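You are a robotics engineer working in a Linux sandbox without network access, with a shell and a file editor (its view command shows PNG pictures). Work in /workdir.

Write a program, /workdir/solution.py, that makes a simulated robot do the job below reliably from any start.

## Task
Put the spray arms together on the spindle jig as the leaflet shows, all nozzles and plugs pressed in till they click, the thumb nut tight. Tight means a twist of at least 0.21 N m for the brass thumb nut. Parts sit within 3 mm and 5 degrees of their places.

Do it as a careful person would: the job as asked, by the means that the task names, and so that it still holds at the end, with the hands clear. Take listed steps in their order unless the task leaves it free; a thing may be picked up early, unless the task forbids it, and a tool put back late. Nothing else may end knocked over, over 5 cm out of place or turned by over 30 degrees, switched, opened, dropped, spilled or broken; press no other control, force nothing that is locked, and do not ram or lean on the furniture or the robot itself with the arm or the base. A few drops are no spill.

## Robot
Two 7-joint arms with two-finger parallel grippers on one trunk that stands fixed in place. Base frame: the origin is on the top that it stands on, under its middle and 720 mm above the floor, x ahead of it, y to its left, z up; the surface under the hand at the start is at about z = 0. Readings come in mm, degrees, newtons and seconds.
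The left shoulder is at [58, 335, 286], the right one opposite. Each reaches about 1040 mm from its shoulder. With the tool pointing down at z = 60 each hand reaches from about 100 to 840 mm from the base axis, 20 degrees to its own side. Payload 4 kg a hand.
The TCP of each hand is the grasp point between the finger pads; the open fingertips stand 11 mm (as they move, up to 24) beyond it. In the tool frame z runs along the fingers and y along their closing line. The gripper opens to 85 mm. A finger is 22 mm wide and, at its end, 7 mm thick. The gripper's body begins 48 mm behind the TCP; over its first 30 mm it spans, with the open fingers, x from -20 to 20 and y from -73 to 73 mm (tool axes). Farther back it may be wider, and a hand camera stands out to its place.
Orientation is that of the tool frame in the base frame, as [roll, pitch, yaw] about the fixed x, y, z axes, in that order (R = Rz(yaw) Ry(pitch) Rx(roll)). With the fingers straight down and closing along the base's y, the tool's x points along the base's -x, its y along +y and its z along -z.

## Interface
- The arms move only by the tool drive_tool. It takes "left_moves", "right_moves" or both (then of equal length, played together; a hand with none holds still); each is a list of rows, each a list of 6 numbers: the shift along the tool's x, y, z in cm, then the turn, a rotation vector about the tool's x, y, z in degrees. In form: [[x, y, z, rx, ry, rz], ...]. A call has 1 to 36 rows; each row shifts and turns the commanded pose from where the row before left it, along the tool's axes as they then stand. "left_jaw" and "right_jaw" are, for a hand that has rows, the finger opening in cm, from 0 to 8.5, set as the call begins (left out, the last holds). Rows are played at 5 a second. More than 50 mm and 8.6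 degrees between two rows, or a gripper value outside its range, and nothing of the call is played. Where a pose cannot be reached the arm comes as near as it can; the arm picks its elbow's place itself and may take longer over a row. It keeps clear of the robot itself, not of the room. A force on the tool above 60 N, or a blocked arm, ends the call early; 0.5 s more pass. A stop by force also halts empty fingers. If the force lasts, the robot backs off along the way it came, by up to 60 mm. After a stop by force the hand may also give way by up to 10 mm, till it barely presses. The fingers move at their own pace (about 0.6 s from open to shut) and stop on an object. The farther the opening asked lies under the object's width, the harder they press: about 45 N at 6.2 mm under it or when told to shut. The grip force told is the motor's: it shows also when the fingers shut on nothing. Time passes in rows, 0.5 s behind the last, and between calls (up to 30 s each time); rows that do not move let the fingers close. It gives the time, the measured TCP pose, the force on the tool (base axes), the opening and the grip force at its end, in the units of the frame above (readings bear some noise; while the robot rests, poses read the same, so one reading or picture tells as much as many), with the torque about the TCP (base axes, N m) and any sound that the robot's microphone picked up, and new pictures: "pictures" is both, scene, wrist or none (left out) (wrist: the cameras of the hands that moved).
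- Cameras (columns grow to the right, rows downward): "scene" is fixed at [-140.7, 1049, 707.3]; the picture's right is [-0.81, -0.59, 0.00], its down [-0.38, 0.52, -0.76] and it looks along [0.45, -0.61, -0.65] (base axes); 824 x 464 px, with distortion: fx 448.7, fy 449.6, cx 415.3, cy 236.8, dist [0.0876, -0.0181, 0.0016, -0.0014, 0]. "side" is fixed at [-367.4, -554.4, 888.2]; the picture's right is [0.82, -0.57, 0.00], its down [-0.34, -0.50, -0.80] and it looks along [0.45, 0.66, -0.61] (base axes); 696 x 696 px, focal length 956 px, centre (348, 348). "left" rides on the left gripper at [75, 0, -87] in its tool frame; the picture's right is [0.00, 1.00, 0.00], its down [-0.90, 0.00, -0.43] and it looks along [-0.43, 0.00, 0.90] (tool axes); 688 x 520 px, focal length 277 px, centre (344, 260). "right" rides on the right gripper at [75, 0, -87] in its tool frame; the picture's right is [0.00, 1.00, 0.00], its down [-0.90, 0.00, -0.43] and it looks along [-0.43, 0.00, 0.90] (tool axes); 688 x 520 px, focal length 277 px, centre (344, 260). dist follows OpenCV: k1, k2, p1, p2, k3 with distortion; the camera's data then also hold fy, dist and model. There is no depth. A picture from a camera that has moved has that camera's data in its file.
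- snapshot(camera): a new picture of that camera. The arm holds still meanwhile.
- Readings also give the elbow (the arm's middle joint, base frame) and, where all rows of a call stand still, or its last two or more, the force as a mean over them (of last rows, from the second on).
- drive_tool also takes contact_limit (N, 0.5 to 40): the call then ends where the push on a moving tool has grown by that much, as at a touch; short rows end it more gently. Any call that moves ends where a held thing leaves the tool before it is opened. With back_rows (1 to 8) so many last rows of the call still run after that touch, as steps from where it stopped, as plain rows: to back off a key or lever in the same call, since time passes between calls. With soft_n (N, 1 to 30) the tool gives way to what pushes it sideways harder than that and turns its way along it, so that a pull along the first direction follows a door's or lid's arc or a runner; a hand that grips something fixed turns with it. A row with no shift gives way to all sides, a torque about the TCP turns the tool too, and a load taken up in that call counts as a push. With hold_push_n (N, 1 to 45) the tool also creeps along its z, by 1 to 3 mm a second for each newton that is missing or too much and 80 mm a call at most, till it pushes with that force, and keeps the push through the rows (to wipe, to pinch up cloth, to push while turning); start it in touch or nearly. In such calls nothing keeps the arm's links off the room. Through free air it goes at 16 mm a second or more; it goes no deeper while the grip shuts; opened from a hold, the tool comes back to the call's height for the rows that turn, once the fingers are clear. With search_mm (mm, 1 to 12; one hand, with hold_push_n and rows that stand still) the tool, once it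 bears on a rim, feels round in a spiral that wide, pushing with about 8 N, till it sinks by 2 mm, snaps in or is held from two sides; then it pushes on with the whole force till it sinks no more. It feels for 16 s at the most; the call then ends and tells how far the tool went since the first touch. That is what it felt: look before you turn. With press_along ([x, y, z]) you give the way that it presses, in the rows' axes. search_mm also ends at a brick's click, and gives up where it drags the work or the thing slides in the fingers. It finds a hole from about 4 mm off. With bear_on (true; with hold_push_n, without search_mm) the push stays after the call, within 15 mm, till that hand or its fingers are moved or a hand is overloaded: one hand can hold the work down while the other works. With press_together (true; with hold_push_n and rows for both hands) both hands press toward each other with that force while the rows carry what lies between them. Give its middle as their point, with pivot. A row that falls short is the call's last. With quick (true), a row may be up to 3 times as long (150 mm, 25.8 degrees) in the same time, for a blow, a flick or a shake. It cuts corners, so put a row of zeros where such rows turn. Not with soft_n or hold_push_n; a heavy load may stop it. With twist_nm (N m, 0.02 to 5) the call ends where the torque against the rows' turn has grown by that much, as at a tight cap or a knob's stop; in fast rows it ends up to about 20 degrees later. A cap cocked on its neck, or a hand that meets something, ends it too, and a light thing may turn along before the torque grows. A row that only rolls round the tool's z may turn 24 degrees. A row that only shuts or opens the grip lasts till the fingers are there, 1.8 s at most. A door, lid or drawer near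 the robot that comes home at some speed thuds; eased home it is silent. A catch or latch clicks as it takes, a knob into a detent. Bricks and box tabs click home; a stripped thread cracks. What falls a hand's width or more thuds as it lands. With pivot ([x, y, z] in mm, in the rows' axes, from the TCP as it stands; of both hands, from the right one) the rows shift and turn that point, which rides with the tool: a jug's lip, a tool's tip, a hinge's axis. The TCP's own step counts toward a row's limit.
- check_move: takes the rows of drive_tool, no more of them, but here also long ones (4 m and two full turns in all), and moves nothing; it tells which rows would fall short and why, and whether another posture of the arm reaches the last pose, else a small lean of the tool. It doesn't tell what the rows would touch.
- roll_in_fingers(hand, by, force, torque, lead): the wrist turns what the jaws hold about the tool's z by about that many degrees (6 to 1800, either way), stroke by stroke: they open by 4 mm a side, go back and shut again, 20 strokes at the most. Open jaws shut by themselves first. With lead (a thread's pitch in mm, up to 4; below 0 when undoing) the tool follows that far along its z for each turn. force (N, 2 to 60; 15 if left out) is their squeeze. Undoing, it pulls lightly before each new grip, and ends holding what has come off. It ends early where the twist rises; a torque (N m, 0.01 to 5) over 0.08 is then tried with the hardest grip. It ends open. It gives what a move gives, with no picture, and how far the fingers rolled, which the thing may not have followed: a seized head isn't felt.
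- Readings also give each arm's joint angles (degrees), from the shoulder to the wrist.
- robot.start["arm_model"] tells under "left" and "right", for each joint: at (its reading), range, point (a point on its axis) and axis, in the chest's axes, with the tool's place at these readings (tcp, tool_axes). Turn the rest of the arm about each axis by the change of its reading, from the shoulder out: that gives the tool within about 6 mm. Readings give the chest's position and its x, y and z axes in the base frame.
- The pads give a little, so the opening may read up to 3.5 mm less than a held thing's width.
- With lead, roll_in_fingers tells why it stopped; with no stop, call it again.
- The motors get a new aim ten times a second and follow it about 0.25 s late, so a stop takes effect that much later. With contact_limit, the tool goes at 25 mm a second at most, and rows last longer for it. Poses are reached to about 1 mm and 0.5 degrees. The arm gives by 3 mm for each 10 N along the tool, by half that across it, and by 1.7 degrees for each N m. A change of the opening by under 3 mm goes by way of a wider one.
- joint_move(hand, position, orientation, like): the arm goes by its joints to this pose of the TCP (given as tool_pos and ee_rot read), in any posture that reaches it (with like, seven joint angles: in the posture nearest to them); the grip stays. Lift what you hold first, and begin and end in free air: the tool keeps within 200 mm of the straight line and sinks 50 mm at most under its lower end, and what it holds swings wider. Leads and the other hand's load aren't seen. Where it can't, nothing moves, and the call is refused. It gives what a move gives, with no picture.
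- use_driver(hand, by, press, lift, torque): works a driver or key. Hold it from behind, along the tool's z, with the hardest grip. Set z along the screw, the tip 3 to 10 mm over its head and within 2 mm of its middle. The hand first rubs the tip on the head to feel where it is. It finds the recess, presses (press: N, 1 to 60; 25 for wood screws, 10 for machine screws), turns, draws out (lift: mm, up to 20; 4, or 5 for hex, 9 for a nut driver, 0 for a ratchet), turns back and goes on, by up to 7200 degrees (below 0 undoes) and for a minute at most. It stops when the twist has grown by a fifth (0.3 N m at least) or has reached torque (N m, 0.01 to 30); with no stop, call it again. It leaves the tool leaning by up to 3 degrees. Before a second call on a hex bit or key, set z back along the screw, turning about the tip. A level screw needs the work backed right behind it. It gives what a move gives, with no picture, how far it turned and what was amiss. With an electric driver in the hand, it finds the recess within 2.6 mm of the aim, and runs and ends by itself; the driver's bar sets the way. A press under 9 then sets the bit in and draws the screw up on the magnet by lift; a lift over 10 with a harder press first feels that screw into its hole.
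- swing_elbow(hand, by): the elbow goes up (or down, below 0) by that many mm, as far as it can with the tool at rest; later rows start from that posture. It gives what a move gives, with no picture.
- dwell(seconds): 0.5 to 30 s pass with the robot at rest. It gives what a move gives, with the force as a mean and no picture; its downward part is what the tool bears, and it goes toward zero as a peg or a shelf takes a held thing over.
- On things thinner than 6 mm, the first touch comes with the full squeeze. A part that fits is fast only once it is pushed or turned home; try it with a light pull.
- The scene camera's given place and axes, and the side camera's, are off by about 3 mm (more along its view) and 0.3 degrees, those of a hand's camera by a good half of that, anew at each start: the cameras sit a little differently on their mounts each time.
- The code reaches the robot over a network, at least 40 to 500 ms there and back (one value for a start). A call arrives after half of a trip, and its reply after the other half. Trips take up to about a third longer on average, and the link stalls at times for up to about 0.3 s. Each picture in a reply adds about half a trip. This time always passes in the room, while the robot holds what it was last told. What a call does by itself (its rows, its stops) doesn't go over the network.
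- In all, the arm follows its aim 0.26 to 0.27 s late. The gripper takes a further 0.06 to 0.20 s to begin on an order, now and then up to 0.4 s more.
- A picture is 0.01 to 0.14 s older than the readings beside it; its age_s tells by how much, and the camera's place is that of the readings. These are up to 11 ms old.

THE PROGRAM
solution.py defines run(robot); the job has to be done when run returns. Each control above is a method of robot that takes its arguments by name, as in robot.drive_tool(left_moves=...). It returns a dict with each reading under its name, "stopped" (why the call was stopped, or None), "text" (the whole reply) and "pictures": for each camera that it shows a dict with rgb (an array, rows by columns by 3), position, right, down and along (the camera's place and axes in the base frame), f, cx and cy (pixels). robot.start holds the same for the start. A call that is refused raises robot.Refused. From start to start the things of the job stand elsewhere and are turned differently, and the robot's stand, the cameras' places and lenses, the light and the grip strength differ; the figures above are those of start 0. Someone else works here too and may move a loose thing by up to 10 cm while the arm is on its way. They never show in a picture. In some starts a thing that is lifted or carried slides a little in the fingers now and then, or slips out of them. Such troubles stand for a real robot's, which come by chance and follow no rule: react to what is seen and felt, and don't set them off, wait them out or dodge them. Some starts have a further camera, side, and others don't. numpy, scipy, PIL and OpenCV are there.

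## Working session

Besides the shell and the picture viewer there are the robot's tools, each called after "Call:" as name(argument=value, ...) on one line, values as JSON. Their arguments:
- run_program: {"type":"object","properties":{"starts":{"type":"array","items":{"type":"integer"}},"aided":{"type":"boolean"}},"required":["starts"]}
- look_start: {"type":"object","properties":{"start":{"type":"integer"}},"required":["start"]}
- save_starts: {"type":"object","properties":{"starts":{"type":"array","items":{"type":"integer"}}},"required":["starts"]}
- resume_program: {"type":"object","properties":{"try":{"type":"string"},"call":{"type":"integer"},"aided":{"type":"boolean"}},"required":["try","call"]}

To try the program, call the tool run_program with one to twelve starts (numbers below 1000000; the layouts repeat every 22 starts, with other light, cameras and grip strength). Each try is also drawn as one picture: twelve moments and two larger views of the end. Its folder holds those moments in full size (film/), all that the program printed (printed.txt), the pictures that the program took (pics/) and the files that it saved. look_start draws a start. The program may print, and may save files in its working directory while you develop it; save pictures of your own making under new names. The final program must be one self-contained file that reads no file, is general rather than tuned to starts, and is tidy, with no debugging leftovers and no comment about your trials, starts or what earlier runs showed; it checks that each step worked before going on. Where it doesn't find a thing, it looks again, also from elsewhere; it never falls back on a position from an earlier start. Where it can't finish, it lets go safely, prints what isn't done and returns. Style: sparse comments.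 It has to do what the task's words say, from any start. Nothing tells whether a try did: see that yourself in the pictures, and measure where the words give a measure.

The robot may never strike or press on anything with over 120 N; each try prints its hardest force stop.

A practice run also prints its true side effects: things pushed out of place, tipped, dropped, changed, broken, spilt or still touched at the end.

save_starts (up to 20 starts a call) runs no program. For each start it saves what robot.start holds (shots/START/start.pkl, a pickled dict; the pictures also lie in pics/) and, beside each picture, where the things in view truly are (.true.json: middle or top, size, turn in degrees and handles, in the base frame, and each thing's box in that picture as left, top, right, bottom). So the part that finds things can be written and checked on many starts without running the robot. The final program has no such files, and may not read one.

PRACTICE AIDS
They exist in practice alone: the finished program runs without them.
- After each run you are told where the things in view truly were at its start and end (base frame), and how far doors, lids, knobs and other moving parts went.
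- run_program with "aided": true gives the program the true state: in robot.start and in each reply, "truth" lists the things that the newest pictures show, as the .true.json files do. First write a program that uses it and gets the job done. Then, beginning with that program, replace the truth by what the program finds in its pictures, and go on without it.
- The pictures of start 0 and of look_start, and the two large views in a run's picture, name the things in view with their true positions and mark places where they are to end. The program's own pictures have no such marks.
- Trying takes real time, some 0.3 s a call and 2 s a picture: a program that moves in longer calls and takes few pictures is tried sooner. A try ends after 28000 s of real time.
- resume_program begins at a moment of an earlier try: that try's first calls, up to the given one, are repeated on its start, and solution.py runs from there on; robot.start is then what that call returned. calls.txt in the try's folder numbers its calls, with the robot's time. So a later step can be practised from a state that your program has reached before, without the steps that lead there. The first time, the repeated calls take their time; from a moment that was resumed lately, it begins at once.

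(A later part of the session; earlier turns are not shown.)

```bash
cd /workdir; cat src/a_base.py src/b_parts.py
```

```text
"""Assemble the spray arm set on its spindle jig, in the leaflet's order (mm, degrees, N)."""
import itertools
from contextlib import suppress
from dataclasses import dataclass, replace
from operator import itemgetter

import cv2
import numpy as np
from scipy import ndimage
from scipy.spatial.transform import Rotation

UP = np.array([0.0, 0.0, 1.0])
first = itemgetter(0)


def turn(vector):
    return Rotation.from_rotvec(vector, degrees=True).as_matrix()


def turn_of(matrix):
    return Rotation.from_matrix(matrix).as_rotvec(degrees=True)


def about_z(angle):
    c, s = np.cos(np.radians(angle)), np.sin(np.radians(angle))
    return np.array([[c, -s, 0], [s, c, 0], [0, 0, 1]])


def about_y(angle):
    c, s = np.cos(np.radians(angle)), np.sin(np.radians(angle))
    return np.array([[c, 0, s], [0, 1, 0], [-s, 0, c]])


def tool_axes(yaw, tilt=0.0):
    """Fingers down; the camera looks toward yaw, and a tilt above 0 leans the fingers that way."""
    return about_z(yaw) @ about_y(-tilt) @ np.diag([-1.0, 1.0, -1.0])


def heading(vector):
    return np.degrees(np.arctan2(vector[1], vector[0]))


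def wrap(angle, period=360):
    return (angle + period / 2) % period - period / 2


def norm(vector):
    return np.linalg.norm(vector, axis=-1)


def at_height(point, z):
    return np.array([point[0], point[1], z], float)


def circle(radius, z, centre=(0, 0), count=32):
    a = np.arange(count) * 2 * np.pi / count
    return np.c_[centre[0] + radius * np.cos(a), centre[1] + radius * np.sin(a), np.full(count, z)]


def box(xs, ys, zs):
    return np.array(list(itertools.product(xs, ys, zs)), float)


def frame(point, axes=np.eye(3)):
    return np.block([[axes, np.reshape(point, (3, 1))], [np.zeros(3), 1]])


def placed(where, points):
    return points @ where[:3, :3].T + where[:3, 3]


# ---------------------------------------------------------------- the things on the table

@dataclass(eq=False)
class Kind:
    """A shape on its base: convex solids from the bottom up, and closed lines on its top and underside."""
    name: str
    colour: str
    width: float
    height: float
    solids: list
    lines: list
    stem: float = 0
    underside: tuple = ()
    length: float = 0
    edge: tuple = ()


@dataclass(eq=False)
class Thing:
    kind: Kind
    where: np.ndarray

    @property
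    def middle(self):
        return placed(self.where, UP * self.kind.height / 2)

    @property
    def stance(self):
        """1 upright, -1 upside down, 0 lying (an arm: on its end)."""
        return round(self.where[2, 2])

    @property
    def askew(self):
        """An arm that does not lie flat on the table."""
        return self.kind in ARMS and self.stance != 0 and self.middle[2] > self.kind.height / 2 + 2.5

    def turned(self, vector):
        """Its frame after a turn about its own middle."""
        half = UP * self.kind.height / 2
        return self.where @ frame(half, turn(vector)) @ frame(-half)

    def levelled(self):
        """Its frame without the roll about its length, which level fingers do not follow."""
        return self.turned([-wrap(heading(self.where[2, 2:0:-1]), 180) * abs(self.stance), 0, 0])


@dataclass(eq=False)
class Load(Thing):
    """A part in the tool frame, and its width between the pads."""
    width: float

    @property
    def least(self):
        """With the pads nearer than this, the part is not between them."""
        return min(self.width, self.kind.width) - 4


def peg(name, colour, stem_width, stem, width, height, nozzle):
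    r, s = width / 2, stem_width / 2
    shank = np.r_[circle(s - 0.7, 0), circle(s, 0.7), circle(s, stem)]
    if nozzle:
        head = np.r_[circle(r, stem), circle(r, height - 4), circle(r - 2.7, height)]
        lines = [circle(0.28 * r, height)]
    else:
        head = np.r_[circle(r, stem), circle(r, height - 0.8), circle(r - 0.7, height)]
        lines = []
    return Kind(name, colour, width, height, [shank, head], lines, stem)


def ring(name, colour, width, height):
    body = np.r_[circle(width / 2, 0), circle(width / 2, height)]
    return Kind(name, colour, width, height, [body], [circle(6.5, height)], underside=(circle(6.5, 0),))


def thumb_nut():
    hub, body = np.r_[circle(10, 0), circle(10, 6)], np.r_[circle(15.6, 6), circle(15.6, 17.2), circle(14.8, 18)]
    return Kind("thumb nut", "brass", 32, 18, [hub, body], [circle(5.4, 18)], 6, (circle(10, 0), circle(5.4, 0)))


def slab(name, colour, edge, height, holes):
    """A flat thing, mirrored about both axes; edge gives the corners of one quarter."""
    half = np.r_[np.array(edge) * [-1, 1], edge[::-1]]
    outline = np.c_[np.r_[half, -half], np.full(2 * len(half), height)]
    lines = [outline] + [circle(bore / 2, height, (x, y)) for x, y, bore in holes]
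    underside = tuple(line * [1, 1, 0] for line in lines[:2])
    return Kind(name, colour, 2 * edge[-1][1], height, [], lines, 0, underside, 2 * edge[0][0], edge)


def both_ways(spans):
    return [sign * span for span in spans for sign in (-1, 1)]


def jig_solids():
    solids = [circle(1, PLATE_TOP, count=96) * np.r_[PLATE, 1], circle(16.5, COLLAR_TOP),
              np.r_[circle(6, COLLAR_TOP), circle(6, 96)]]
    for angle, (span, half, top) in CRADLES.items():
        sides = (span - 6, span + 6)
        pieces = [box(sides, (-half, half), (PLATE_TOP, top - 9))]
        pieces += [np.r_[box(sides, (s * half, s * (half - 5)), (top - 9, top - 6)),
                         box(sides, (s * half, s * (half - 1.5)), (top,))] for s in (-1, 1)]
        solids += [piece @ about_z(angle).T for piece in pieces]
    return solids


PLATE = np.array([135.1, 157.5])
PLATE_TOP, COLLAR_TOP, SPINDLE_TOP, THREAD_PITCH, TRAY_TOP = 10, 20, 120, 1.5, 13
CRADLES = {90: (124, 20.4, 41), 270: (124, 20.4, 41), 0: (103, 16.7, 87), 180: (103, 16.7, 87)}
WASH_JETS, WASH_ENDS = both_ways((50, 79, 108)), both_ways((140,))
RINSE_JETS, RINSE_ENDS = both_ways((52, 85)), both_ways((120,))

JIG = Kind("spindle jig", "any", 315, PLATE_TOP, jig_solids(), [], length=270)
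BUSH = ring("bearing bush", "white", 32, 12)
SLEEVE = ring("spacer sleeve", "black", 24, 28)
THRUST_RING = ring("thrust ring", "orange", 28, 9)
NUT = thumb_nut()
WASH_NOZZLE = peg("wash nozzle", "blue", 9, 9, 16, 24, True)
LARGE_PLUG = peg("large end plug", "black", 12, 9, 21, 24, False)
RINSE_NOZZLE = peg("rinse nozzle", "yellow", 7, 8, 14, 23, True)
SMALL_PLUG = peg("small end plug", "red", 10, 8, 18, 23, False)
WASH_ARM = slab("wash arm", "any", [(156, 11.5), (154, 13.5), (40, 17), (20, 22)], 18,
                [(0, 0, 12.8)] + [(x, 0, 9.4) for x in WASH_JETS] + [(x, 0, 12.4) for x in WASH_ENDS])
RINSE_ARM = slab("rinse arm", "green", [(134, 9), (132, 11), (32, 11), (16, 18)], 15,
                 [(0, 0, 12.8)] + [(x, 0, 7.4) for x in RINSE_JETS] + [(x, 0, 10.4) for x in RINSE_ENDS])
ARMS = (WASH_ARM, RINSE_ARM)
TRAYS = [slab("tray", "white", [(xs[-1] + 23, 48)], TRAY_TOP, [(x, y, 10) for x in xs for y in (-26, 26)])
         for xs in ((-69, -23, 23, 69), (-46, 0, 46))]
SET = {TRAYS[0]: 1, TRAYS[1]: 1, WASH_ARM: 1, RINSE_ARM: 1, BUSH: 1, SLEEVE: 1, THRUST_RING: 1, NUT: 1,
       WASH_NOZZLE: 6, LARGE_PLUG: 2, RINSE_NOZZLE: 4, SMALL_PLUG: 2}
HOLES = {WASH_NOZZLE: (WASH_ARM, WASH_JETS), LARGE_PLUG: (WASH_ARM, WASH_ENDS),
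         RINSE_NOZZLE: (RINSE_ARM, RINSE_JETS), SMALL_PLUG: (RINSE_ARM, RINSE_ENDS)}
```

```bash
cd /workdir; cat src/c_vision.py
```

```text
# ---------------------------------------------------------------- seeing

ON_TABLE = np.array([6, 6, 1e-3, 1e-3, 1e-3, 15])
MOUNT_PLAY = np.array([2, 2, 2, 0.3, 0.3, 0.3])
GRID = 1.5
HUES = {"red": (0, 11), "orange": (21, 9), "brass": (47, 16), "yellow": (48, 15), "green": (140, 30), "blue": (223, 25)}


def sample(image, uv, method=cv2.INTER_LINEAR):
    uv = uv.astype(np.float32)
    return cv2.remap(image, uv[..., 0], uv[..., 1], method, borderMode=cv2.BORDER_REPLICATE)


class View:
    """A picture of the hand's camera; mount is the shared correction of that camera's place."""

    def __init__(self, picture, gap, mount):
        self.image = cv2.GaussianBlur(np.sqrt(255 * np.float32(picture["rgb"])), (0, 0), 0.6)
        sparse = self.image[::8, ::8].reshape(-1, 3) + 1
        self.image /= np.median(sparse / sparse.mean(1, keepdims=True), 0)
        axes = Rotation.from_matrix(np.array([picture[key] for key in ("right", "down", "along")]).T).as_matrix()
        self.given, self.mount = frame(picture["position"], axes), mount
        self.focal, self.centre = picture["f"], np.array([picture["cx"], picture["cy"]]) - 0.5
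        rows, columns = np.indices(self.image.shape[:2])
        aside, tips = np.abs(columns - self.centre[0]), 279 + 15 * (gap / 85) ** 3
        free = (rows < tips + np.maximum(aside - 2.3 * gap / 2 - 70, 0) * 0.25) | ((aside < 2.2 * gap / 2) & (rows < 428))
        self.sight = np.pad(np.float32(3000 * free[3:, 3:-3]), ((3, 0), (3, 3)))

    @property
    def camera(self):
        return self.given @ frame(self.mount[:3], turn(self.mount[3:]))

    def local(self, points):
        camera = self.camera
        return (points - camera[:3, 3]) @ camera[:3, :3]

    def pixels(self, points):
        local = self.local(points)
        return local[..., :2] / np.maximum(local[..., 2:], 1) * self.focal + self.centre

    def shows(self, points):
        depth = self.local(points)[..., 2]
        whole = np.clip(np.rint(self.pixels(points)), 0, np.array(self.sight.shape[::-1]) - 1).astype(int)
        return (depth > 20) & (depth < self.sight[whole[..., 1], whole[..., 0]])

    def hide(self, bodies):
        """Leave out what lies behind these convex bodies, each given by its corners."""
        drawn = np.full_like(self.sight, 3000)
        for points in sorted(bodies, key=lambda points: -self.local(points.mean(0))[2]):
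            ahead = points[self.local(points)[:, 2] > 15]
            if len(ahead) > 2:
                cv2.fillConvexPoly(drawn, cv2.convexHull(np.int32(self.pixels(ahead))), self.local(ahead.mean(0))[2])
        self.sight = np.minimum(self.sight, drawn)


def contours(view, kind, where, spacing=2.5):
    """Visible points of the kind's edges, with their normals in the picture."""
    points, normals = np.zeros((0, 3)), np.zeros((0, 2))
    eye = placed(np.linalg.inv(where), view.camera[:3, 3])[2]
    lines = kind.lines if eye > kind.height else list(kind.underside) if eye < 0 else []
    for number, corners in enumerate(kind.solids[::1 if eye > kind.stem else -1] + lines):
        corners = placed(where, corners)
        uv = view.pixels(corners)
        solid = number < len(kind.solids)
        if solid:
            order = cv2.convexHull(np.float32(uv), returnPoints=False).ravel()
            corners, uv = corners[order], uv[order]
        sides = np.roll(uv, -1, 0) - uv
        lengths = np.maximum(norm(sides), 1e-6)
        outward = sides[:, ::-1] * [1, -1] / lengths[:, None]
        if solid:
            seen = ((view.pixels(points)[:, None] - uv) * outward).sum(2).max(1) > 0.7
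            points, normals = points[seen], normals[seen]
        ends = np.cumsum(lengths)
        count = int(np.clip(ends[-1] / spacing, 8, 250))
        marks = (np.arange(count) + 0.5) * ends[-1] / count
        k = np.searchsorted(ends, marks)
        share = (1 - (ends[k] - marks) / lengths[k])[:, None]
        points = np.r_[points, corners[k] * (1 - share) + np.roll(corners, -1, 0)[k] * share]
        normals = np.r_[normals, outward[k]]
    seen = view.shows(points)
    return points[seen], normals[seen]


def nearest_edges(view, points, normals, reach):
    """Offset (pixels, along the normal) of the picture's sharp edge near each point, and its weight."""
    steps = np.arange(-reach - 3, reach + 3.01, 0.25)
    profile = sample(view.image, view.pixels(points)[:, None] + steps[:, None] * normals[:, None], cv2.INTER_CUBIC)
    slope = norm(profile[:, 4:] - profile[:, :-4]) / 1.73
    slope, steps = (slope - ndimage.grey_opening(slope, (1, 19)))[:, 8:-8], steps[10:-10]
    peak = (slope[:, 1:-1] >= slope[:, 2:]) & (slope[:, 1:-1] > slope[:, :-2])
    rating = peak * np.sqrt(slope[:, 1:-1]) * np.exp(-0.5 * (steps[1:-1] / reach) ** 2)
    rows, k = np.arange(len(points)), rating.argmax(1) + 1
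    before, top, after = slope[rows, k - 1], slope[rows, k], slope[rows, k + 1]
    offset = steps[k] + 0.125 * np.clip((before - after) / np.minimum(before - 2 * top + after, -1e-3), -1, 1)
    return offset, np.clip(top / 4 - 0.4, 0, 1) * peak[rows, k - 1]


def fit(views, kind, where, play=ON_TABLE, axes=np.eye(3), reaches=(4, 3, 2, 1.5), calibrate=False):
    """Lay the kind's edges on those of the pictures. It may shift and turn by about play, in these axes."""
    prior = 1 / np.r_[play, MOUNT_PLAY if calibrate else np.full(6, 1e-4)] ** 2
    total = np.zeros(12)
    for reach in reaches:
        middle = placed(where, UP * kind.height / 2)
        slopes, offsets, weights = [np.zeros((0, 12))], [[]], [[]]
        for view in views:
            points, normals = contours(view, kind, where)
            if len(points):
                offset, weight = nearest_edges(view, points, normals, reach)
                local = view.local(points)
                pull = np.c_[normals, -(normals * local[:, :2]).sum(1) / local[:, 2]] * view.focal / local[:, 2:]
                world = pull @ view.camera[:3, :3].T
                slopes.append(np.c_[world @ axes, np.radians(np.cross(points - middle, world)) @ axes,
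                                    -pull, -np.radians(np.cross(local, pull))])
                offsets.append(offset)
                weights.append(weight)
        slopes, offsets, weights = (np.concatenate(column) for column in (slopes, offsets, weights))
        step = np.zeros(12)
        for scale in reach * np.array([1, 0.6, 0.4, 0.3, 0.25]):
            weighted = slopes.T * weights / (1 + ((offsets - slopes @ step) / scale) ** 2)
            step = np.linalg.solve(weighted @ slopes + np.diag(prior), weighted @ offsets - prior * total)
        total += step
        where = frame(middle + axes @ step[:3], turn(axes @ step[3:6])) @ frame(-middle) @ where
        if calibrate:
            views[0].mount += step[6:]
    return where


def agreement(view, kind, where):
    """The share of the kind's edges that the picture bears out."""
    points, normals = contours(view, kind, where)
    if not len(points):
        return 0
    offset, weight = nearest_edges(view, points, normals, 1.5)
    bloom = np.clip(np.median(offset), -0.5, 0.2)
    return np.mean(weight * np.exp(-0.5 * ((offset - bloom) / 0.7) ** 2))


def outline(kind, where):
    return placed(where, kind.solids[-1] if kind.solids else kind.lines[0])


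def showing(views, kind, where):
    """The nearest views that show the thing."""
    views = [view for view in views if view.shows(outline(kind, where)).mean() > 0.65]
    return sorted(views, key=lambda view: norm(view.camera[:3, 3] - where[:3, 3]))[:4]


def colour_fits(view, kind, where):
    uv = view.pixels(outline(kind, where))
    rings = (np.concatenate([uv.mean(0) + share * (uv - uv.mean(0)) for share in shares])
             for shares in ((0.55, 0.7, 0.85), (1.3, 1.5)))
    on, beside = (np.median(sample(view.image, spots[None])[0], 0) ** 2 / 255 + 1 for spots in rings)
    saturation = np.ptp(on) / on.max()
    if kind.colour in HUES:
        hue, spread = HUES[kind.colour]
        glare = kind is NUT and on.min() > 200 and on.mean() > 1.1 * beside.mean()
        return glare or saturation > 0.25 and abs(wrap(heading((2 * on[0] - on[1] - on[2], 1.73 * (on[1] - on[2]))) - hue)) < spread
    dark = on.mean() < max(0.68 * beside.mean(), 40)
    return kind.colour == "any" or saturation < 0.25 and dark == (kind.colour == "black")


def has_colour(views, kind, where):
    return bool(views) and np.mean([colour_fits(view, kind, where) for view in views]) >= 0.5


def likeness(views, kind, where):
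    if not has_colour(views, kind, where):
        return 0
    return np.mean([agreement(view, kind, where) for view in views])


def edge_field(views, z, xs, ys):
    """Seen from above at height z: the edges' directions (doubled, as a complex number), averaged over the views."""
    points = np.stack(np.meshgrid(xs, ys, [z], indexing="ij"), -1)[:, :, 0]
    field, weights = 0j, 1e-9
    for view in views:
        flat = sample(view.image, view.pixels(points))
        slope = (cv2.Sobel(flat, cv2.CV_32F, 0, 1) + 1j * cv2.Sobel(flat, cv2.CV_32F, 1, 0)) / 8
        weight = view.shows(points) * (300 / norm(points - view.camera[:3, 3])) ** 3
        field = field + weight * (slope ** 2).sum(2) / ((np.abs(slope) ** 2).sum(2) + 3 * 3 ** 2)
        weights = weights + weight
    return field / (weights + 0.05)


def top_lines(kind):
    if kind.length:
        return kind.lines or kind.solids[:1]
    head = kind.solids[-1]
    rim = circle(kind.width / 2, head[norm(head[:, :2]) > kind.width / 2 - 1.5, 2].max())
    return [rim] + ([] if kind in HOLES else kind.lines)


def strokes(lines, spacing):
    """The middles and the spans of short pieces of these closed lines."""
    points, sides = [], []
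    for line in lines:
        for a, b in zip(line, np.roll(line, -1, 0)):
            pieces = int(norm(b - a) / spacing) + 1
            points += list(a + (np.arange(pieces)[:, None] + 0.5) / pieces * (b - a))
            sides += [(b - a) / pieces] * pieces
    return np.array(points), np.array(sides)


def proposals(views, kind, low, high, count, yaws=(0,), least=0.15):
    """The places between the corners low and high where the kind's top face shows best."""
    lines = top_lines(kind)
    radius = int(norm(lines[0][:, :2]).max() / GRID) + 2
    xs, ys = (np.arange(a - radius * GRID, b + radius * GRID, GRID) for a, b in zip(low, high))
    field = edge_field(views, lines[0][0, 2], xs, ys)
    field = np.float32(np.dstack([field.real, field.imag]))
    (points, sides), scores = strokes(lines, GRID), []
    for yaw in yaws:
        along = (sides @ about_z(yaw).T) @ [1, 1j, 0]
        cells = np.rint(points @ about_z(yaw).T / GRID)[:, :2].astype(int) + radius
        stamp = np.zeros((2 * radius + 1,) * 2, complex)
        np.add.at(stamp, tuple(cells.T), -along ** 2 / np.abs(along) / np.abs(along).sum())
        scores.append(cv2.matchTemplate(field, np.float32(np.dstack([stamp.real, stamp.imag])), cv2.TM_CCORR))
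    best, which = np.max(scores, 0), np.argmax(scores, 0)
    peaks = np.argwhere((best == ndimage.maximum_filter(best, 9)) & (best > least))
    peaks = peaks[np.argsort(-best[tuple(peaks.T)])[:count]]
    return [frame((xs[i + radius], ys[j + radius], 0), about_z(yaws[which[i, j]])) for i, j in peaks]


def edge_distances(view):
    """For twelve directions: how far each pixel is from a sharp edge that runs that way."""
    dx, dy = (cv2.Sobel(view.image, cv2.CV_32F, k, 1 - k) for k in (1, 0))
    edges = cv2.Canny(np.int16(dx), np.int16(dy), 14, 24, L2gradient=True) > 0
    runs = np.angle(-((dx + 1j * dy) ** 2).sum(2), deg=True) / 2
    return np.array([cv2.distanceTransform(np.uint8(~edges | (np.abs(wrap(runs - 15 * k, 180)) > 16)), cv2.DIST_L2, 3)
                     for k in range(12)])


def tumbled_proposals(views, kind, low, high):
    """Where a flat thing may lie at any height and lean: poses drawn by lot, the best of them refined in rounds."""
    chance, fields = np.random.default_rng(0), [edge_distances(view) for view in views]
    points, sides = strokes([kind.lines[0]] + [line[::8] for line in kind.lines[1:]], 16)
    ends = np.stack([points, points + sides / 4]) - kind.height * UP

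    def rate(poses, tolerance):
        axes = Rotation.from_euler("ZYX", poses[:, 3:], degrees=True).as_matrix()
        spots, total = poses[:, None, None, :3] + ends @ axes[:, None].transpose(0, 1, 3, 2), 0
        for view, field in zip(views, fields):
            uv = view.pixels(spots)
            k = np.rint(heading((uv[:, 1] - uv[:, 0]).T).T / 15).astype(int) % 12
            column, row = np.clip(np.rint(uv[:, 0]).astype(int), 0, np.array(field.shape[:0:-1]) - 1).transpose(2, 0, 1)
            along, across = (np.maximum(1 - field[j, row, column] / tolerance, 0) for j in (k, k - 6))
            total += np.where(view.shows(spots[:, 0]), along - 0.5 * across, 0.15).mean(1)
        return total

    least, most = np.array([[*low, kind.height - 2, -10, -30, -40], [*high, 110, 190, 30, 40]])
    poses = chance.triangular(least, [*(low + high) / 2, kind.height, 90, 0, 0], most, (60000, 6))
    poses[:, 3] = chance.uniform(0, 180, len(poses))
    for tolerance, kept in ((16, 1500), (11, 600), (8, 250), (6, 100), (4, 50), (3, 30), (2.5, 20), (2, 12)):
        poses = poses[np.argsort(-np.concatenate([rate(part, tolerance) for part in np.array_split(poses, 20)]))]
        cells = np.floor(poses[:, :5] / (tolerance * np.array([3, 3, 4, 1, 2])))
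        best = poses[np.sort(np.unique(cells, axis=0, return_index=True)[1])[:kept]]
        steps = chance.normal(size=(8000 // kept, kept, 6)) * tolerance * [0.7, 0.7, 1, 0.3, 0.6, 1.5]
        poses = np.vstack([best, *(best + steps * chance.uniform(0, 1.5, (len(steps), kept, 1)))]).clip(least, most)
    return [frame(pose[:3], Rotation.from_euler("ZYX", pose[3:], degrees=True).as_matrix()) @ frame(-kind.height * UP)
            for pose in best]
```

```bash
cd /workdir; cat src/d_plan.py src/e_hand.py
```

```text
# ---------------------------------------------------------------- reach and clearance

UPPER_ARM, FOREARM, HAND_LENGTH = 420.8, 314.3, 309.5
SHOULDER = {"left": np.array([60.0, 330.0, 286.0]), "right": np.array([60.0, -330.0, 286.0])}
JOINT_LOW = np.array([-165, -2, -1, 16, -150, 12, -155])
JOINT_HIGH = np.array([165, 110, 1, 142, 150, 112, 155])
LEAST_LEAN = 12  # with the upper arm more upright than this, a swing lets the elbow wander


def all_tool_axes(poses):
    """Tool axes for poses given as x, y, z, yaw, tilt, roll."""
    return Rotation.from_euler("ZYX", poses[..., 3:] * [1, -1, 1], degrees=True).as_matrix() * [-1, 1, -1]


def angles_of(axes):
    return Rotation.from_matrix(axes * [-1, 1, -1]).as_euler("ZYX", degrees=True) * [1, -1, 1]


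def raised(poses, height):
    return poses + [0, 0, height, 0, 0, 0]


def drawn_back(poses, distance):
    return poses - distance * all_tool_axes(poses)[..., 2] @ np.eye(3, 6)


def from_column(points):
    return norm(points[..., :2] - SHOULDER["left"][:2])


def backed(poses, height):
    """Raised; next to the arm's column or at a tall part also drawn back along the fingers."""
    share = np.clip((140 - from_column(poses)) / 30, poses[..., 2] > 135, 1)[..., None]
    return raised(poses, height) + share * (drawn_back(poses, height) - poses) * [1, 1, 0, 0, 0, 0]


def postures(side, poses):
    """Elbow-up joint angles (signs of the left arm), elbows and wrists."""
    axes = all_tool_axes(poses)
    wrist = poses[:, :3] - HAND_LENGTH * axes[:, :, 2]
    w = wrist - SHOULDER[side]
    cosine = (norm(w) ** 2 - UPPER_ARM ** 2 - FOREARM ** 2) / (2 * UPPER_ARM * FOREARM)
    bend = np.arccos(np.clip(cosine, -1, 1))
    swing = np.arctan2(w[:, 1], w[:, 0])
    lean = np.arctan2(norm(w[:, :2]), w[:, 2]) - np.arctan2(FOREARM * np.sin(bend), UPPER_ARM + FOREARM * np.cos(bend))
    forearm = Rotation.from_euler("ZY", np.c_[swing, lean + bend]).as_matrix()
    m = forearm.transpose(0, 2, 1) @ axes * [-1, -1, 1]
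    joints = np.degrees(np.c_[-swing, lean, 0 * lean, bend, np.arctan2(m[:, 1, 2], m[:, 0, 2]),
                              np.arccos(np.clip(m[:, 2, 2], -1, 1)), np.arctan2(m[:, 2, 1], -m[:, 2, 0])])
    upper = np.c_[np.sin(lean) * np.cos(swing), np.sin(lean) * np.sin(swing), np.cos(lean)]
    return joints, SHOULDER[side] + UPPER_ARM * upper, wrist


def joint_room(joints):
    return np.minimum(joints - JOINT_LOW, JOINT_HIGH - joints)[:, [0, 1, 3, 4, 5, 6]].min(1)


def finger_reach(gap):
    """How far the fingertips stand beyond the TCP."""
    return np.sqrt(57.1 ** 2 - (gap / 2 - 4.9) ** 2) - 32.8


def hand_balls(gap):
    """Balls (x, y, z, radius) that cover the hand, in the tool frame."""
    g, tip = gap / 2, finger_reach(gap)
    balls = [(0, 0, z, r) for z, r in ((-125, 50), (-165, 48), (-210, 50), (-260, 54))]
    balls += [(82, 0, -97, 27), (55, 0, -112, 17), (-44, 0, -92, 24), (-44, 0, -110, 24)]
    balls += [(58, y, -151, 32) for y in (-28, 0, 28)]
    balls += [(x, y, z, 12) for x in (-8, 8) for y in (-12, 0, 12) for z in (-60, -76, -92)]
    balls += [(x, 0, -50, 2) for x in (-17, 17)]
    for s in (-1, 1):
        balls += [(x, s * y, tip - z, 0) for x in (-11, 0, 11) for y in (g, g + 8.5) for z in (0, 8, 17, 27)]
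        knuckle, link, elbow = np.array([(g + 13, tip - 42), (g + 24, tip - 50), (52 + 0.25 * g, -66 - 0.4 * g)])
        for t, x in itertools.product((0, 0.3, 0.65, 1), (-7, 7)):
            y, z = knuckle + t * (elbow - knuckle)
            balls.append((x, s * y, z, 11 + 3 * t))
        balls += [(0, s * y, z, 12) for y, z in np.linspace(link, elbow, 4)[:3]] + [(0, s * 35, -85, 22)]
    return np.array(balls, float)


def block(centre, half, axes=np.eye(3), rounding=0.0):
    return np.r_[centre, half, axes.ravel(), rounding]


def post(place, radius, low, high):
    return block(at_height(place, (low + high) / 2), (radius, radius, (high - low) / 2), rounding=radius)


def rod(a, b, radius):
    along = (b - a) / norm(b - a)
    axes = Rotation.align_vectors([along], [UP])[0].as_matrix()
    return block((a + b) / 2, (radius, radius, norm(b - a) / 2 + 0.6 * radius), axes, radius)


def block_top(b):
    return b[2] + np.abs(b[12:15]) @ b[3:6]


def distances(points, blocks):
    """Signed distance from each point to the nearest of the blocks."""
    nearest = np.full(points.shape[:-1], 500.0)
    low, high = points.reshape(-1, 3).min(0), points.reshape(-1, 3).max(0)
    for b in blocks:
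        if norm(b[:3] - np.clip(b[:3], low, high)) - norm(b[3:6]) > 100:
            continue
        q = np.abs((points - b[:3]) @ b[6:15].reshape(3, 3)) - b[3:6]
        qx, qy, qz = q[..., 0] + b[15], q[..., 1] + b[15], q[..., 2]
        flat = np.hypot(np.maximum(qx, 0), np.maximum(qy, 0)) + np.minimum(np.maximum(qx, qy), 0) - b[15]
        d = np.hypot(np.maximum(flat, 0), np.maximum(qz, 0)) + np.minimum(np.maximum(flat, qz), 0)
        nearest = np.minimum(nearest, d)
    return nearest


# The arms' columns, the zone that the arm keeps free round the left one, and the camera pole.
ROBOT_FIXTURES = [
    post(SHOULDER["left"], 50, 0, 340), post(SHOULDER["right"], 52, 0, 340),
    post((63.6, 335), 50, 17, 115), post((63.6, 335), 53, 25, 115), post((63.6, 335), 55.5, 34, 115),
    post((0, 0), 54, 0, 62), post((0, 0), 34, 0, 90), block((-20, 0, 96), (99, 31, 13), rounding=8),
    post((-90, 0), 40, 70, 124), rod(np.array([-5.0, 0, 110]), np.array([-260.0, 0, 800]), 24),
]


def clearance(side, poses, balls, blocks):
    """Least distance of the hand, its load and the arm from the blocks, for each pose."""
    points = poses[:, None, :3] + balls[:, :3] @ all_tool_axes(poses).transpose(0, 2, 1)
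    hand = (distances(points, blocks) - balls[:, 3]).min(1)
    _, elbow, wrist = postures(side, poses)
    links = np.stack([wrist + t * (elbow - wrist) for t in (0, 0.25, 0.5, 0.75, 1)]
                     + [(2 * elbow + SHOULDER[side]) / 3], 1)
    tall = [b for b in blocks if block_top(b) > 150]
    return np.minimum(hand, distances(links, tall).min(1) - 65)


def to_polar(side, pose):
    """Bearing and radius about the shoulder, height, yaw clear of the last joint's stop, tilt, roll."""
    offset = pose[:3] - SHOULDER[side]
    bearing = heading(offset)
    twist = postures(side, pose[None])[0][0, 6]
    return np.r_[bearing, norm(offset[:2]), pose[2], wrap(pose[3] - bearing + 180 + twist) - twist, pose[4:]]


def from_polar(side, rows):
    bearing = np.radians(rows[:, 0])
    x, y = SHOULDER[side][:2, None] + rows[:, 1] * [np.cos(bearing), np.sin(bearing)]
    return np.c_[x, y, rows[:, 2], rows[:, 0] + rows[:, 3] + 180, rows[:, 4:]]


def polar_path(side, corners, pace=1.0):
    """Poses along the corners, spaced to fit the rows of one drive."""
    legs = [np.linspace(a, b, 25)[1:] for a, b in zip(corners, corners[1:])]
    fine = from_polar(side, np.vstack([corners[0]] + legs))
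    steps = np.diff(fine, axis=0) / pace
    run = np.r_[0, np.cumsum(np.maximum(norm(steps[:, :3]) / 44, norm(steps[:, 3:]) / 7.8) + 1e-9)]
    marks = np.linspace(0, run[-1], max(2, int(np.ceil(run[-1])) + 1))
    return np.array([np.interp(marks, run, column) for column in fine.T]).T


def plain_ways(side, a, b):
    """Ways round the shoulder, straight or by a higher and wider arc, the shortest first."""
    def via(row, other, height, radius, share):
        corner = row + share * (other - row)
        corner[1:3] = radius or row[1], max(row[2], height)
        return corner

    options = [[a, b]]
    for choice in itertools.product((110, 150, 190, 240, 320), (None, 420, 320), (0, 0.2)):
        early, late = via(a, b, *choice), via(b, a, *choice)
        options += [[a, early, late, b], [a, early, b], [a, late, b]]
    return sorted((polar_path(side, corners) for corners in options), key=len)


def winding_way(side, a, b, spare, least):
    """Grow a tree of clear legs from each end till the two meet, then leave out the needless corners."""
    scale, chance = np.array([4, 1, 1, 1.5, 3, 6]), np.random.default_rng(0)

    def advance(row, aim):
        leg = np.linspace(row, aim, int(norm((aim - row) * scale) / 12) + 2)
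        clear = int(np.cumprod(spare(from_polar(side, leg[1:])) > least).sum())
        return aim if clear == len(leg) - 1 else leg[int(0.7 * clear)]

    def grow(tree, aim):
        branch = tree[norm((np.array([branch[-1] for branch in tree]) - aim) * scale).argmin()]
        tree.append(branch + [advance(branch[-1], aim)])
        return tree[-1][-1]

    trees = [[[a]], [[b]]]
    for number in range(1000):
        own, other = trees[number % 2], trees[1 - number % 2]
        aim = own[chance.integers(len(own))][-1] + chance.normal((0, 15, 20, 0, 0, 0), chance.choice((20, 60, 150))) / scale
        tip = grow(own, aim)
        if grow(other, tip) is tip:
            corners, kept = trees[0][-1] + trees[1][-1][::-1], [a]
            while corners:
                k = next((k for k in range(len(corners) - 1, 0, -1) if advance(kept[-1], corners[k]) is corners[k]), 0)
                kept, corners = kept + [corners[k]], corners[k + 1:]
            return np.vstack([from_polar(side, a[None])] + [polar_path(side, leg, 0.45)[1:] for leg in zip(kept, kept[1:])])
    return None


def find_path(side, start, goal, balls, blocks):
    """A clear way between two poses, or None. Near its ends it may be as tight as they are."""
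    ends = np.array([start, goal])
    end_clear, end_joints = clearance(side, ends, balls, blocks) - 1, postures(side, ends)[0]
    end_room = min(joint_room(end_joints).min() - 1.5, 0)

    def spare(poses):
        joints = postures(side, poses)[0]
        lean = (end_joints[:, 1] + 0.3 * np.abs(joints[:, :1] - end_joints[:, 0])).min(1).clip(max=LEAST_LEAN) - 4
        smooth = np.abs(np.diff(joints, axis=0, prepend=joints[:1])).max(1) < 20
        wanted = np.minimum(14, (end_clear + 0.1 * norm(poses[:, None, :3] - ends[:, :3])).min(1))
        least = np.minimum(wanted / 2, wanted)
        share = (clearance(side, poses, balls, blocks) - least) / np.maximum(least, 1)
        return np.where((joint_room(joints) >= end_room) & (joints[:, 1] > lean) & smooth, share, -1)

    a, b = to_polar(side, start), to_polar(side, goal)
    best, most = None, 0.4
    for number, path in enumerate(plain_ways(side, a, b)):
        margin = spare(ndimage.zoom(path, (2 - 1 / len(path), 1), order=1)).min()
        if margin > most:
            best, most = path, margin
        if most > 1 - number / 200:
            break
    for least in (0.8, 0):
        if best is None:
            best = winding_way(side, a, b, spare, least)
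    return best


def thing_blocks(thing):
    kind, axes = thing.kind, thing.where[:3, :3]
    if kind.length:
        return [block(thing.middle, (a[0], b[1], kind.height / 2), axes) for a, b in zip(kind.edge, kind.edge[1:] or kind.edge)]
    return [block(thing.middle, (kind.width / 2, kind.width / 2, kind.height / 2), axes, kind.width / 2)]


def thing_balls(thing):
    kind = thing.kind
    xs = np.linspace(-1, 1, 21) * (kind.length / 2 - 10) if kind.length else [0]
    centres = placed(thing.where, box(xs, (0,), (kind.height / 2,)))
    return np.c_[centres, np.full(len(centres), 16)]


def spanned(where, xs, ys, zs, rounding=0.0):
    low, high = np.array([xs, ys, zs], float).T
    return block(placed(where, (low + high) / 2), (high - low) / 2, where[:3, :3], rounding)


def jig_blocks(jig):
    cradles = [spanned(jig @ frame(0 * UP, about_z(angle)), (span - 6, span + 6), (-half, half), (0, top + 1))
               for angle, (span, half, top) in CRADLES.items()]
    return cradles + [spanned(jig, (-135, 135), (-157, 157), (0, PLATE_TOP), 125),
                      post(jig[:2, 3], 6, 0, SPINDLE_TOP), post(jig[:2, 3], 17, 0, COLLAR_TOP)]


def room_blocks(station):
    """What is built round the jig's station: table, wall, rack, utensil board and leaflet stand."""
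    spans = [((-2000, 2000), (-2000, 2000), (-200, 0)), ((360, 500), (-2000, 2000), (0, 50)),
             ((378, 900), (-2000, 2000), (0, 2000)), ((-160, 500), (570, 1200), (0, 2000)),
             ((-158, 192), (-900, -422), (0, 22)), ((-140, 175), (-900, -450), (0, 60)), ((250, 360), (-212, 212), (0, 150))]
    leaflet = block(placed(station, np.array([272.0, 0, 112])), (40, 213, 157), station[:3, :3] @ about_y(29.4))
    return [spanned(station, *span) for span in spans] + [leaflet]


def screens(station, jig):
    """The tall bodies that hide parts of the table, in convex pieces."""
    heights = np.linspace(0, 1, 16)
    leaflet = [placed(station, box((160 + 150 * t, 358), (-213, 0, 213), (268 * t,))) for t in heights]
    column = [circle(48, 345 * t, SHOULDER["left"]) for t in heights]
    pole = [circle(24, 100 + 500 * t, (-190 * t, 0)) for t in heights]
    pieces = [np.r_[a, b] for layers in (leaflet, column, pole) for a, b in zip(layers, layers[1:])]
    pieces += [placed(jig, solid) for solid in JIG.solids[2:]]
    return pieces + [np.r_[circle(51, 0), circle(51, 50)], box((-125, 76), (-29, 29), (86, 108))]


# ---------------------------------------------------------------- moving a hand

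STILL = [0.0] * 6


class Trouble(Exception):
    """A step did not work out."""


class Dropped(Trouble):
    """The part has left the fingers."""


class Hand:
    def __init__(self, robot, side):
        self.robot, self.side = robot, side
        self.mount, self.sounds, self.load = np.zeros(6), "", None
        self.read(robot.start)

    def read(self, reply):
        self.point = np.array(reply[f"{self.side}_tool_pos"], float)
        self.axes = Rotation.from_euler("xyz", reply[f"{self.side}_ee_rot"], degrees=True).as_matrix()
        self.force = np.array(reply[f"{self.side}_ft_force"], float)
        self.elbow = np.array(reply[f"{self.side}_elbow"], float)
        self.joints = np.array(reply[f"{self.side}_joint angles"], float)
        self.gap, self.stopped = reply[f"{self.side}_finger_gap"], reply.get("stopped")
        self.sounds += str(reply.get("heard", ""))
        self.pose = np.r_[self.point, angles_of(self.axes)]

    @property
    def where(self):
        return frame(self.point, self.axes)

    def call(self, control, **options):
        try:
            reply = getattr(self.robot, control)(**options)
        except self.robot.Refused as refusal:
            raise Trouble(f"the robot refused a move ({refusal})") from refusal
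        self.read(reply)
        log_reply(self, control, options, reply)  #DBG
        if self.load and self.gap < self.load.least:
            raise Dropped(f"the {self.load.kind.name} slipped out of the fingers")
        return reply

    def drive(self, rows, gap=None, **options):
        if gap is not None:
            options[f"{self.side}_jaw"] = float(gap) / 10
        return self.call("drive_tool", **{f"{self.side}_moves": rows}, **options)

    def follow(self, poses, **options):
        points, axes = np.r_[[self.point], poses[:, :3]], np.r_[[self.axes], all_tool_axes(poses)]
        rows = [np.r_[axes[k].T @ (points[k + 1] - points[k]) / 10, turn_of(axes[k].T @ axes[k + 1])].tolist()
                for k in range(len(poses))]
        for start in range(0, len(rows), 36):
            self.drive(rows[start:start + 36], **options)
            if self.stopped:
                break

    def move(self, pose, step=25, **options):
        """Straight to the pose, in rows of step mm."""
        change = pose - self.pose
        change[3] = wrap(change[3])
        count = int(max(norm(change[:3]) / step, norm(change[3:]) / 7)) + 1
        self.follow(self.pose + np.outer(np.arange(1, count + 1) / count, change), **options)

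    def close_in(self, pose, tolerance=1.0, **options):
        for _ in range(3):
            self.move(pose, **options)
            if self.stopped or np.abs(pose[:3] - self.point).max() < tolerance:
                break

    def set_gap(self, gap):
        self.drive([STILL] * 2, max(gap, 0))

    def balls(self, gap=None):
        """The hand and what it holds."""
        balls = hand_balls(max(self.gap, gap or 0))
        return np.r_[balls, thing_balls(self.load)] if self.load else balls

    def blocks(self):
        wrist = self.point - HAND_LENGTH * self.axes[:, 2]
        return [rod(SHOULDER[self.side], self.elbow, 55), rod(self.elbow, wrist, 55),
                rod(wrist, self.point - 40 * self.axes[:, 2], 95)]

    def raise_elbow(self, tolerance, blocks):
        """Bring a stray elbow back over the line from shoulder to wrist, where the planning expects it."""
        (joints,), (elbow,), _ = postures(self.side, self.pose[None])
        if abs(self.joints[2]) > 45 and clearance(self.side, self.pose[None], self.balls(), blocks)[0] > 30:
            angles = Rotation.from_matrix(self.axes).as_euler("xyz", degrees=True)
            place = {"position": self.point.tolist(), "orientation": angles.tolist()}
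            for left in range(int(abs(self.joints[2]) / 30), 0, -1):
                self.call("joint_move", hand=self.side, like=(self.joints + (joints - self.joints) / left).tolist(), **place)
            log('   elbow mended', (self.elbow - elbow).round())  #DBG
        elif abs(self.joints[2]) < 85 and norm(elbow - self.elbow) > tolerance:
            self.call("swing_elbow", hand=self.side, by=float(max(elbow[2] - self.elbow[2], 0) + 20))
            log('   elbow off', (self.elbow - elbow).round())  #DBG

    def travel(self, goal, blocks, gap=None):
        for _ in range(4):
            path = find_path(self.side, self.pose, goal, self.balls(gap), blocks)
            if path is None:
                raise Trouble("there is no clear way for the hand")
            self.follow(path[1:], gap=gap)
            if self.stopped:
                raise Trouble("the hand met something on its way")
            there = norm(goal[:3] - self.point) < 10 and norm(turn_of(all_tool_axes(goal).T @ self.axes)) < 3
            if self.side == "left":
                self.raise_elbow(90 if there else 30, blocks)
            if there:
                return
        raise Trouble("the hand does not get to its place")

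    def look(self):
        log('  look')  #DBG
        reply = self.robot.snapshot(camera=self.side)
        self.truth = reply.get('truth')  #DBG
        return View(reply["pictures"][self.side], self.gap, self.mount)
```

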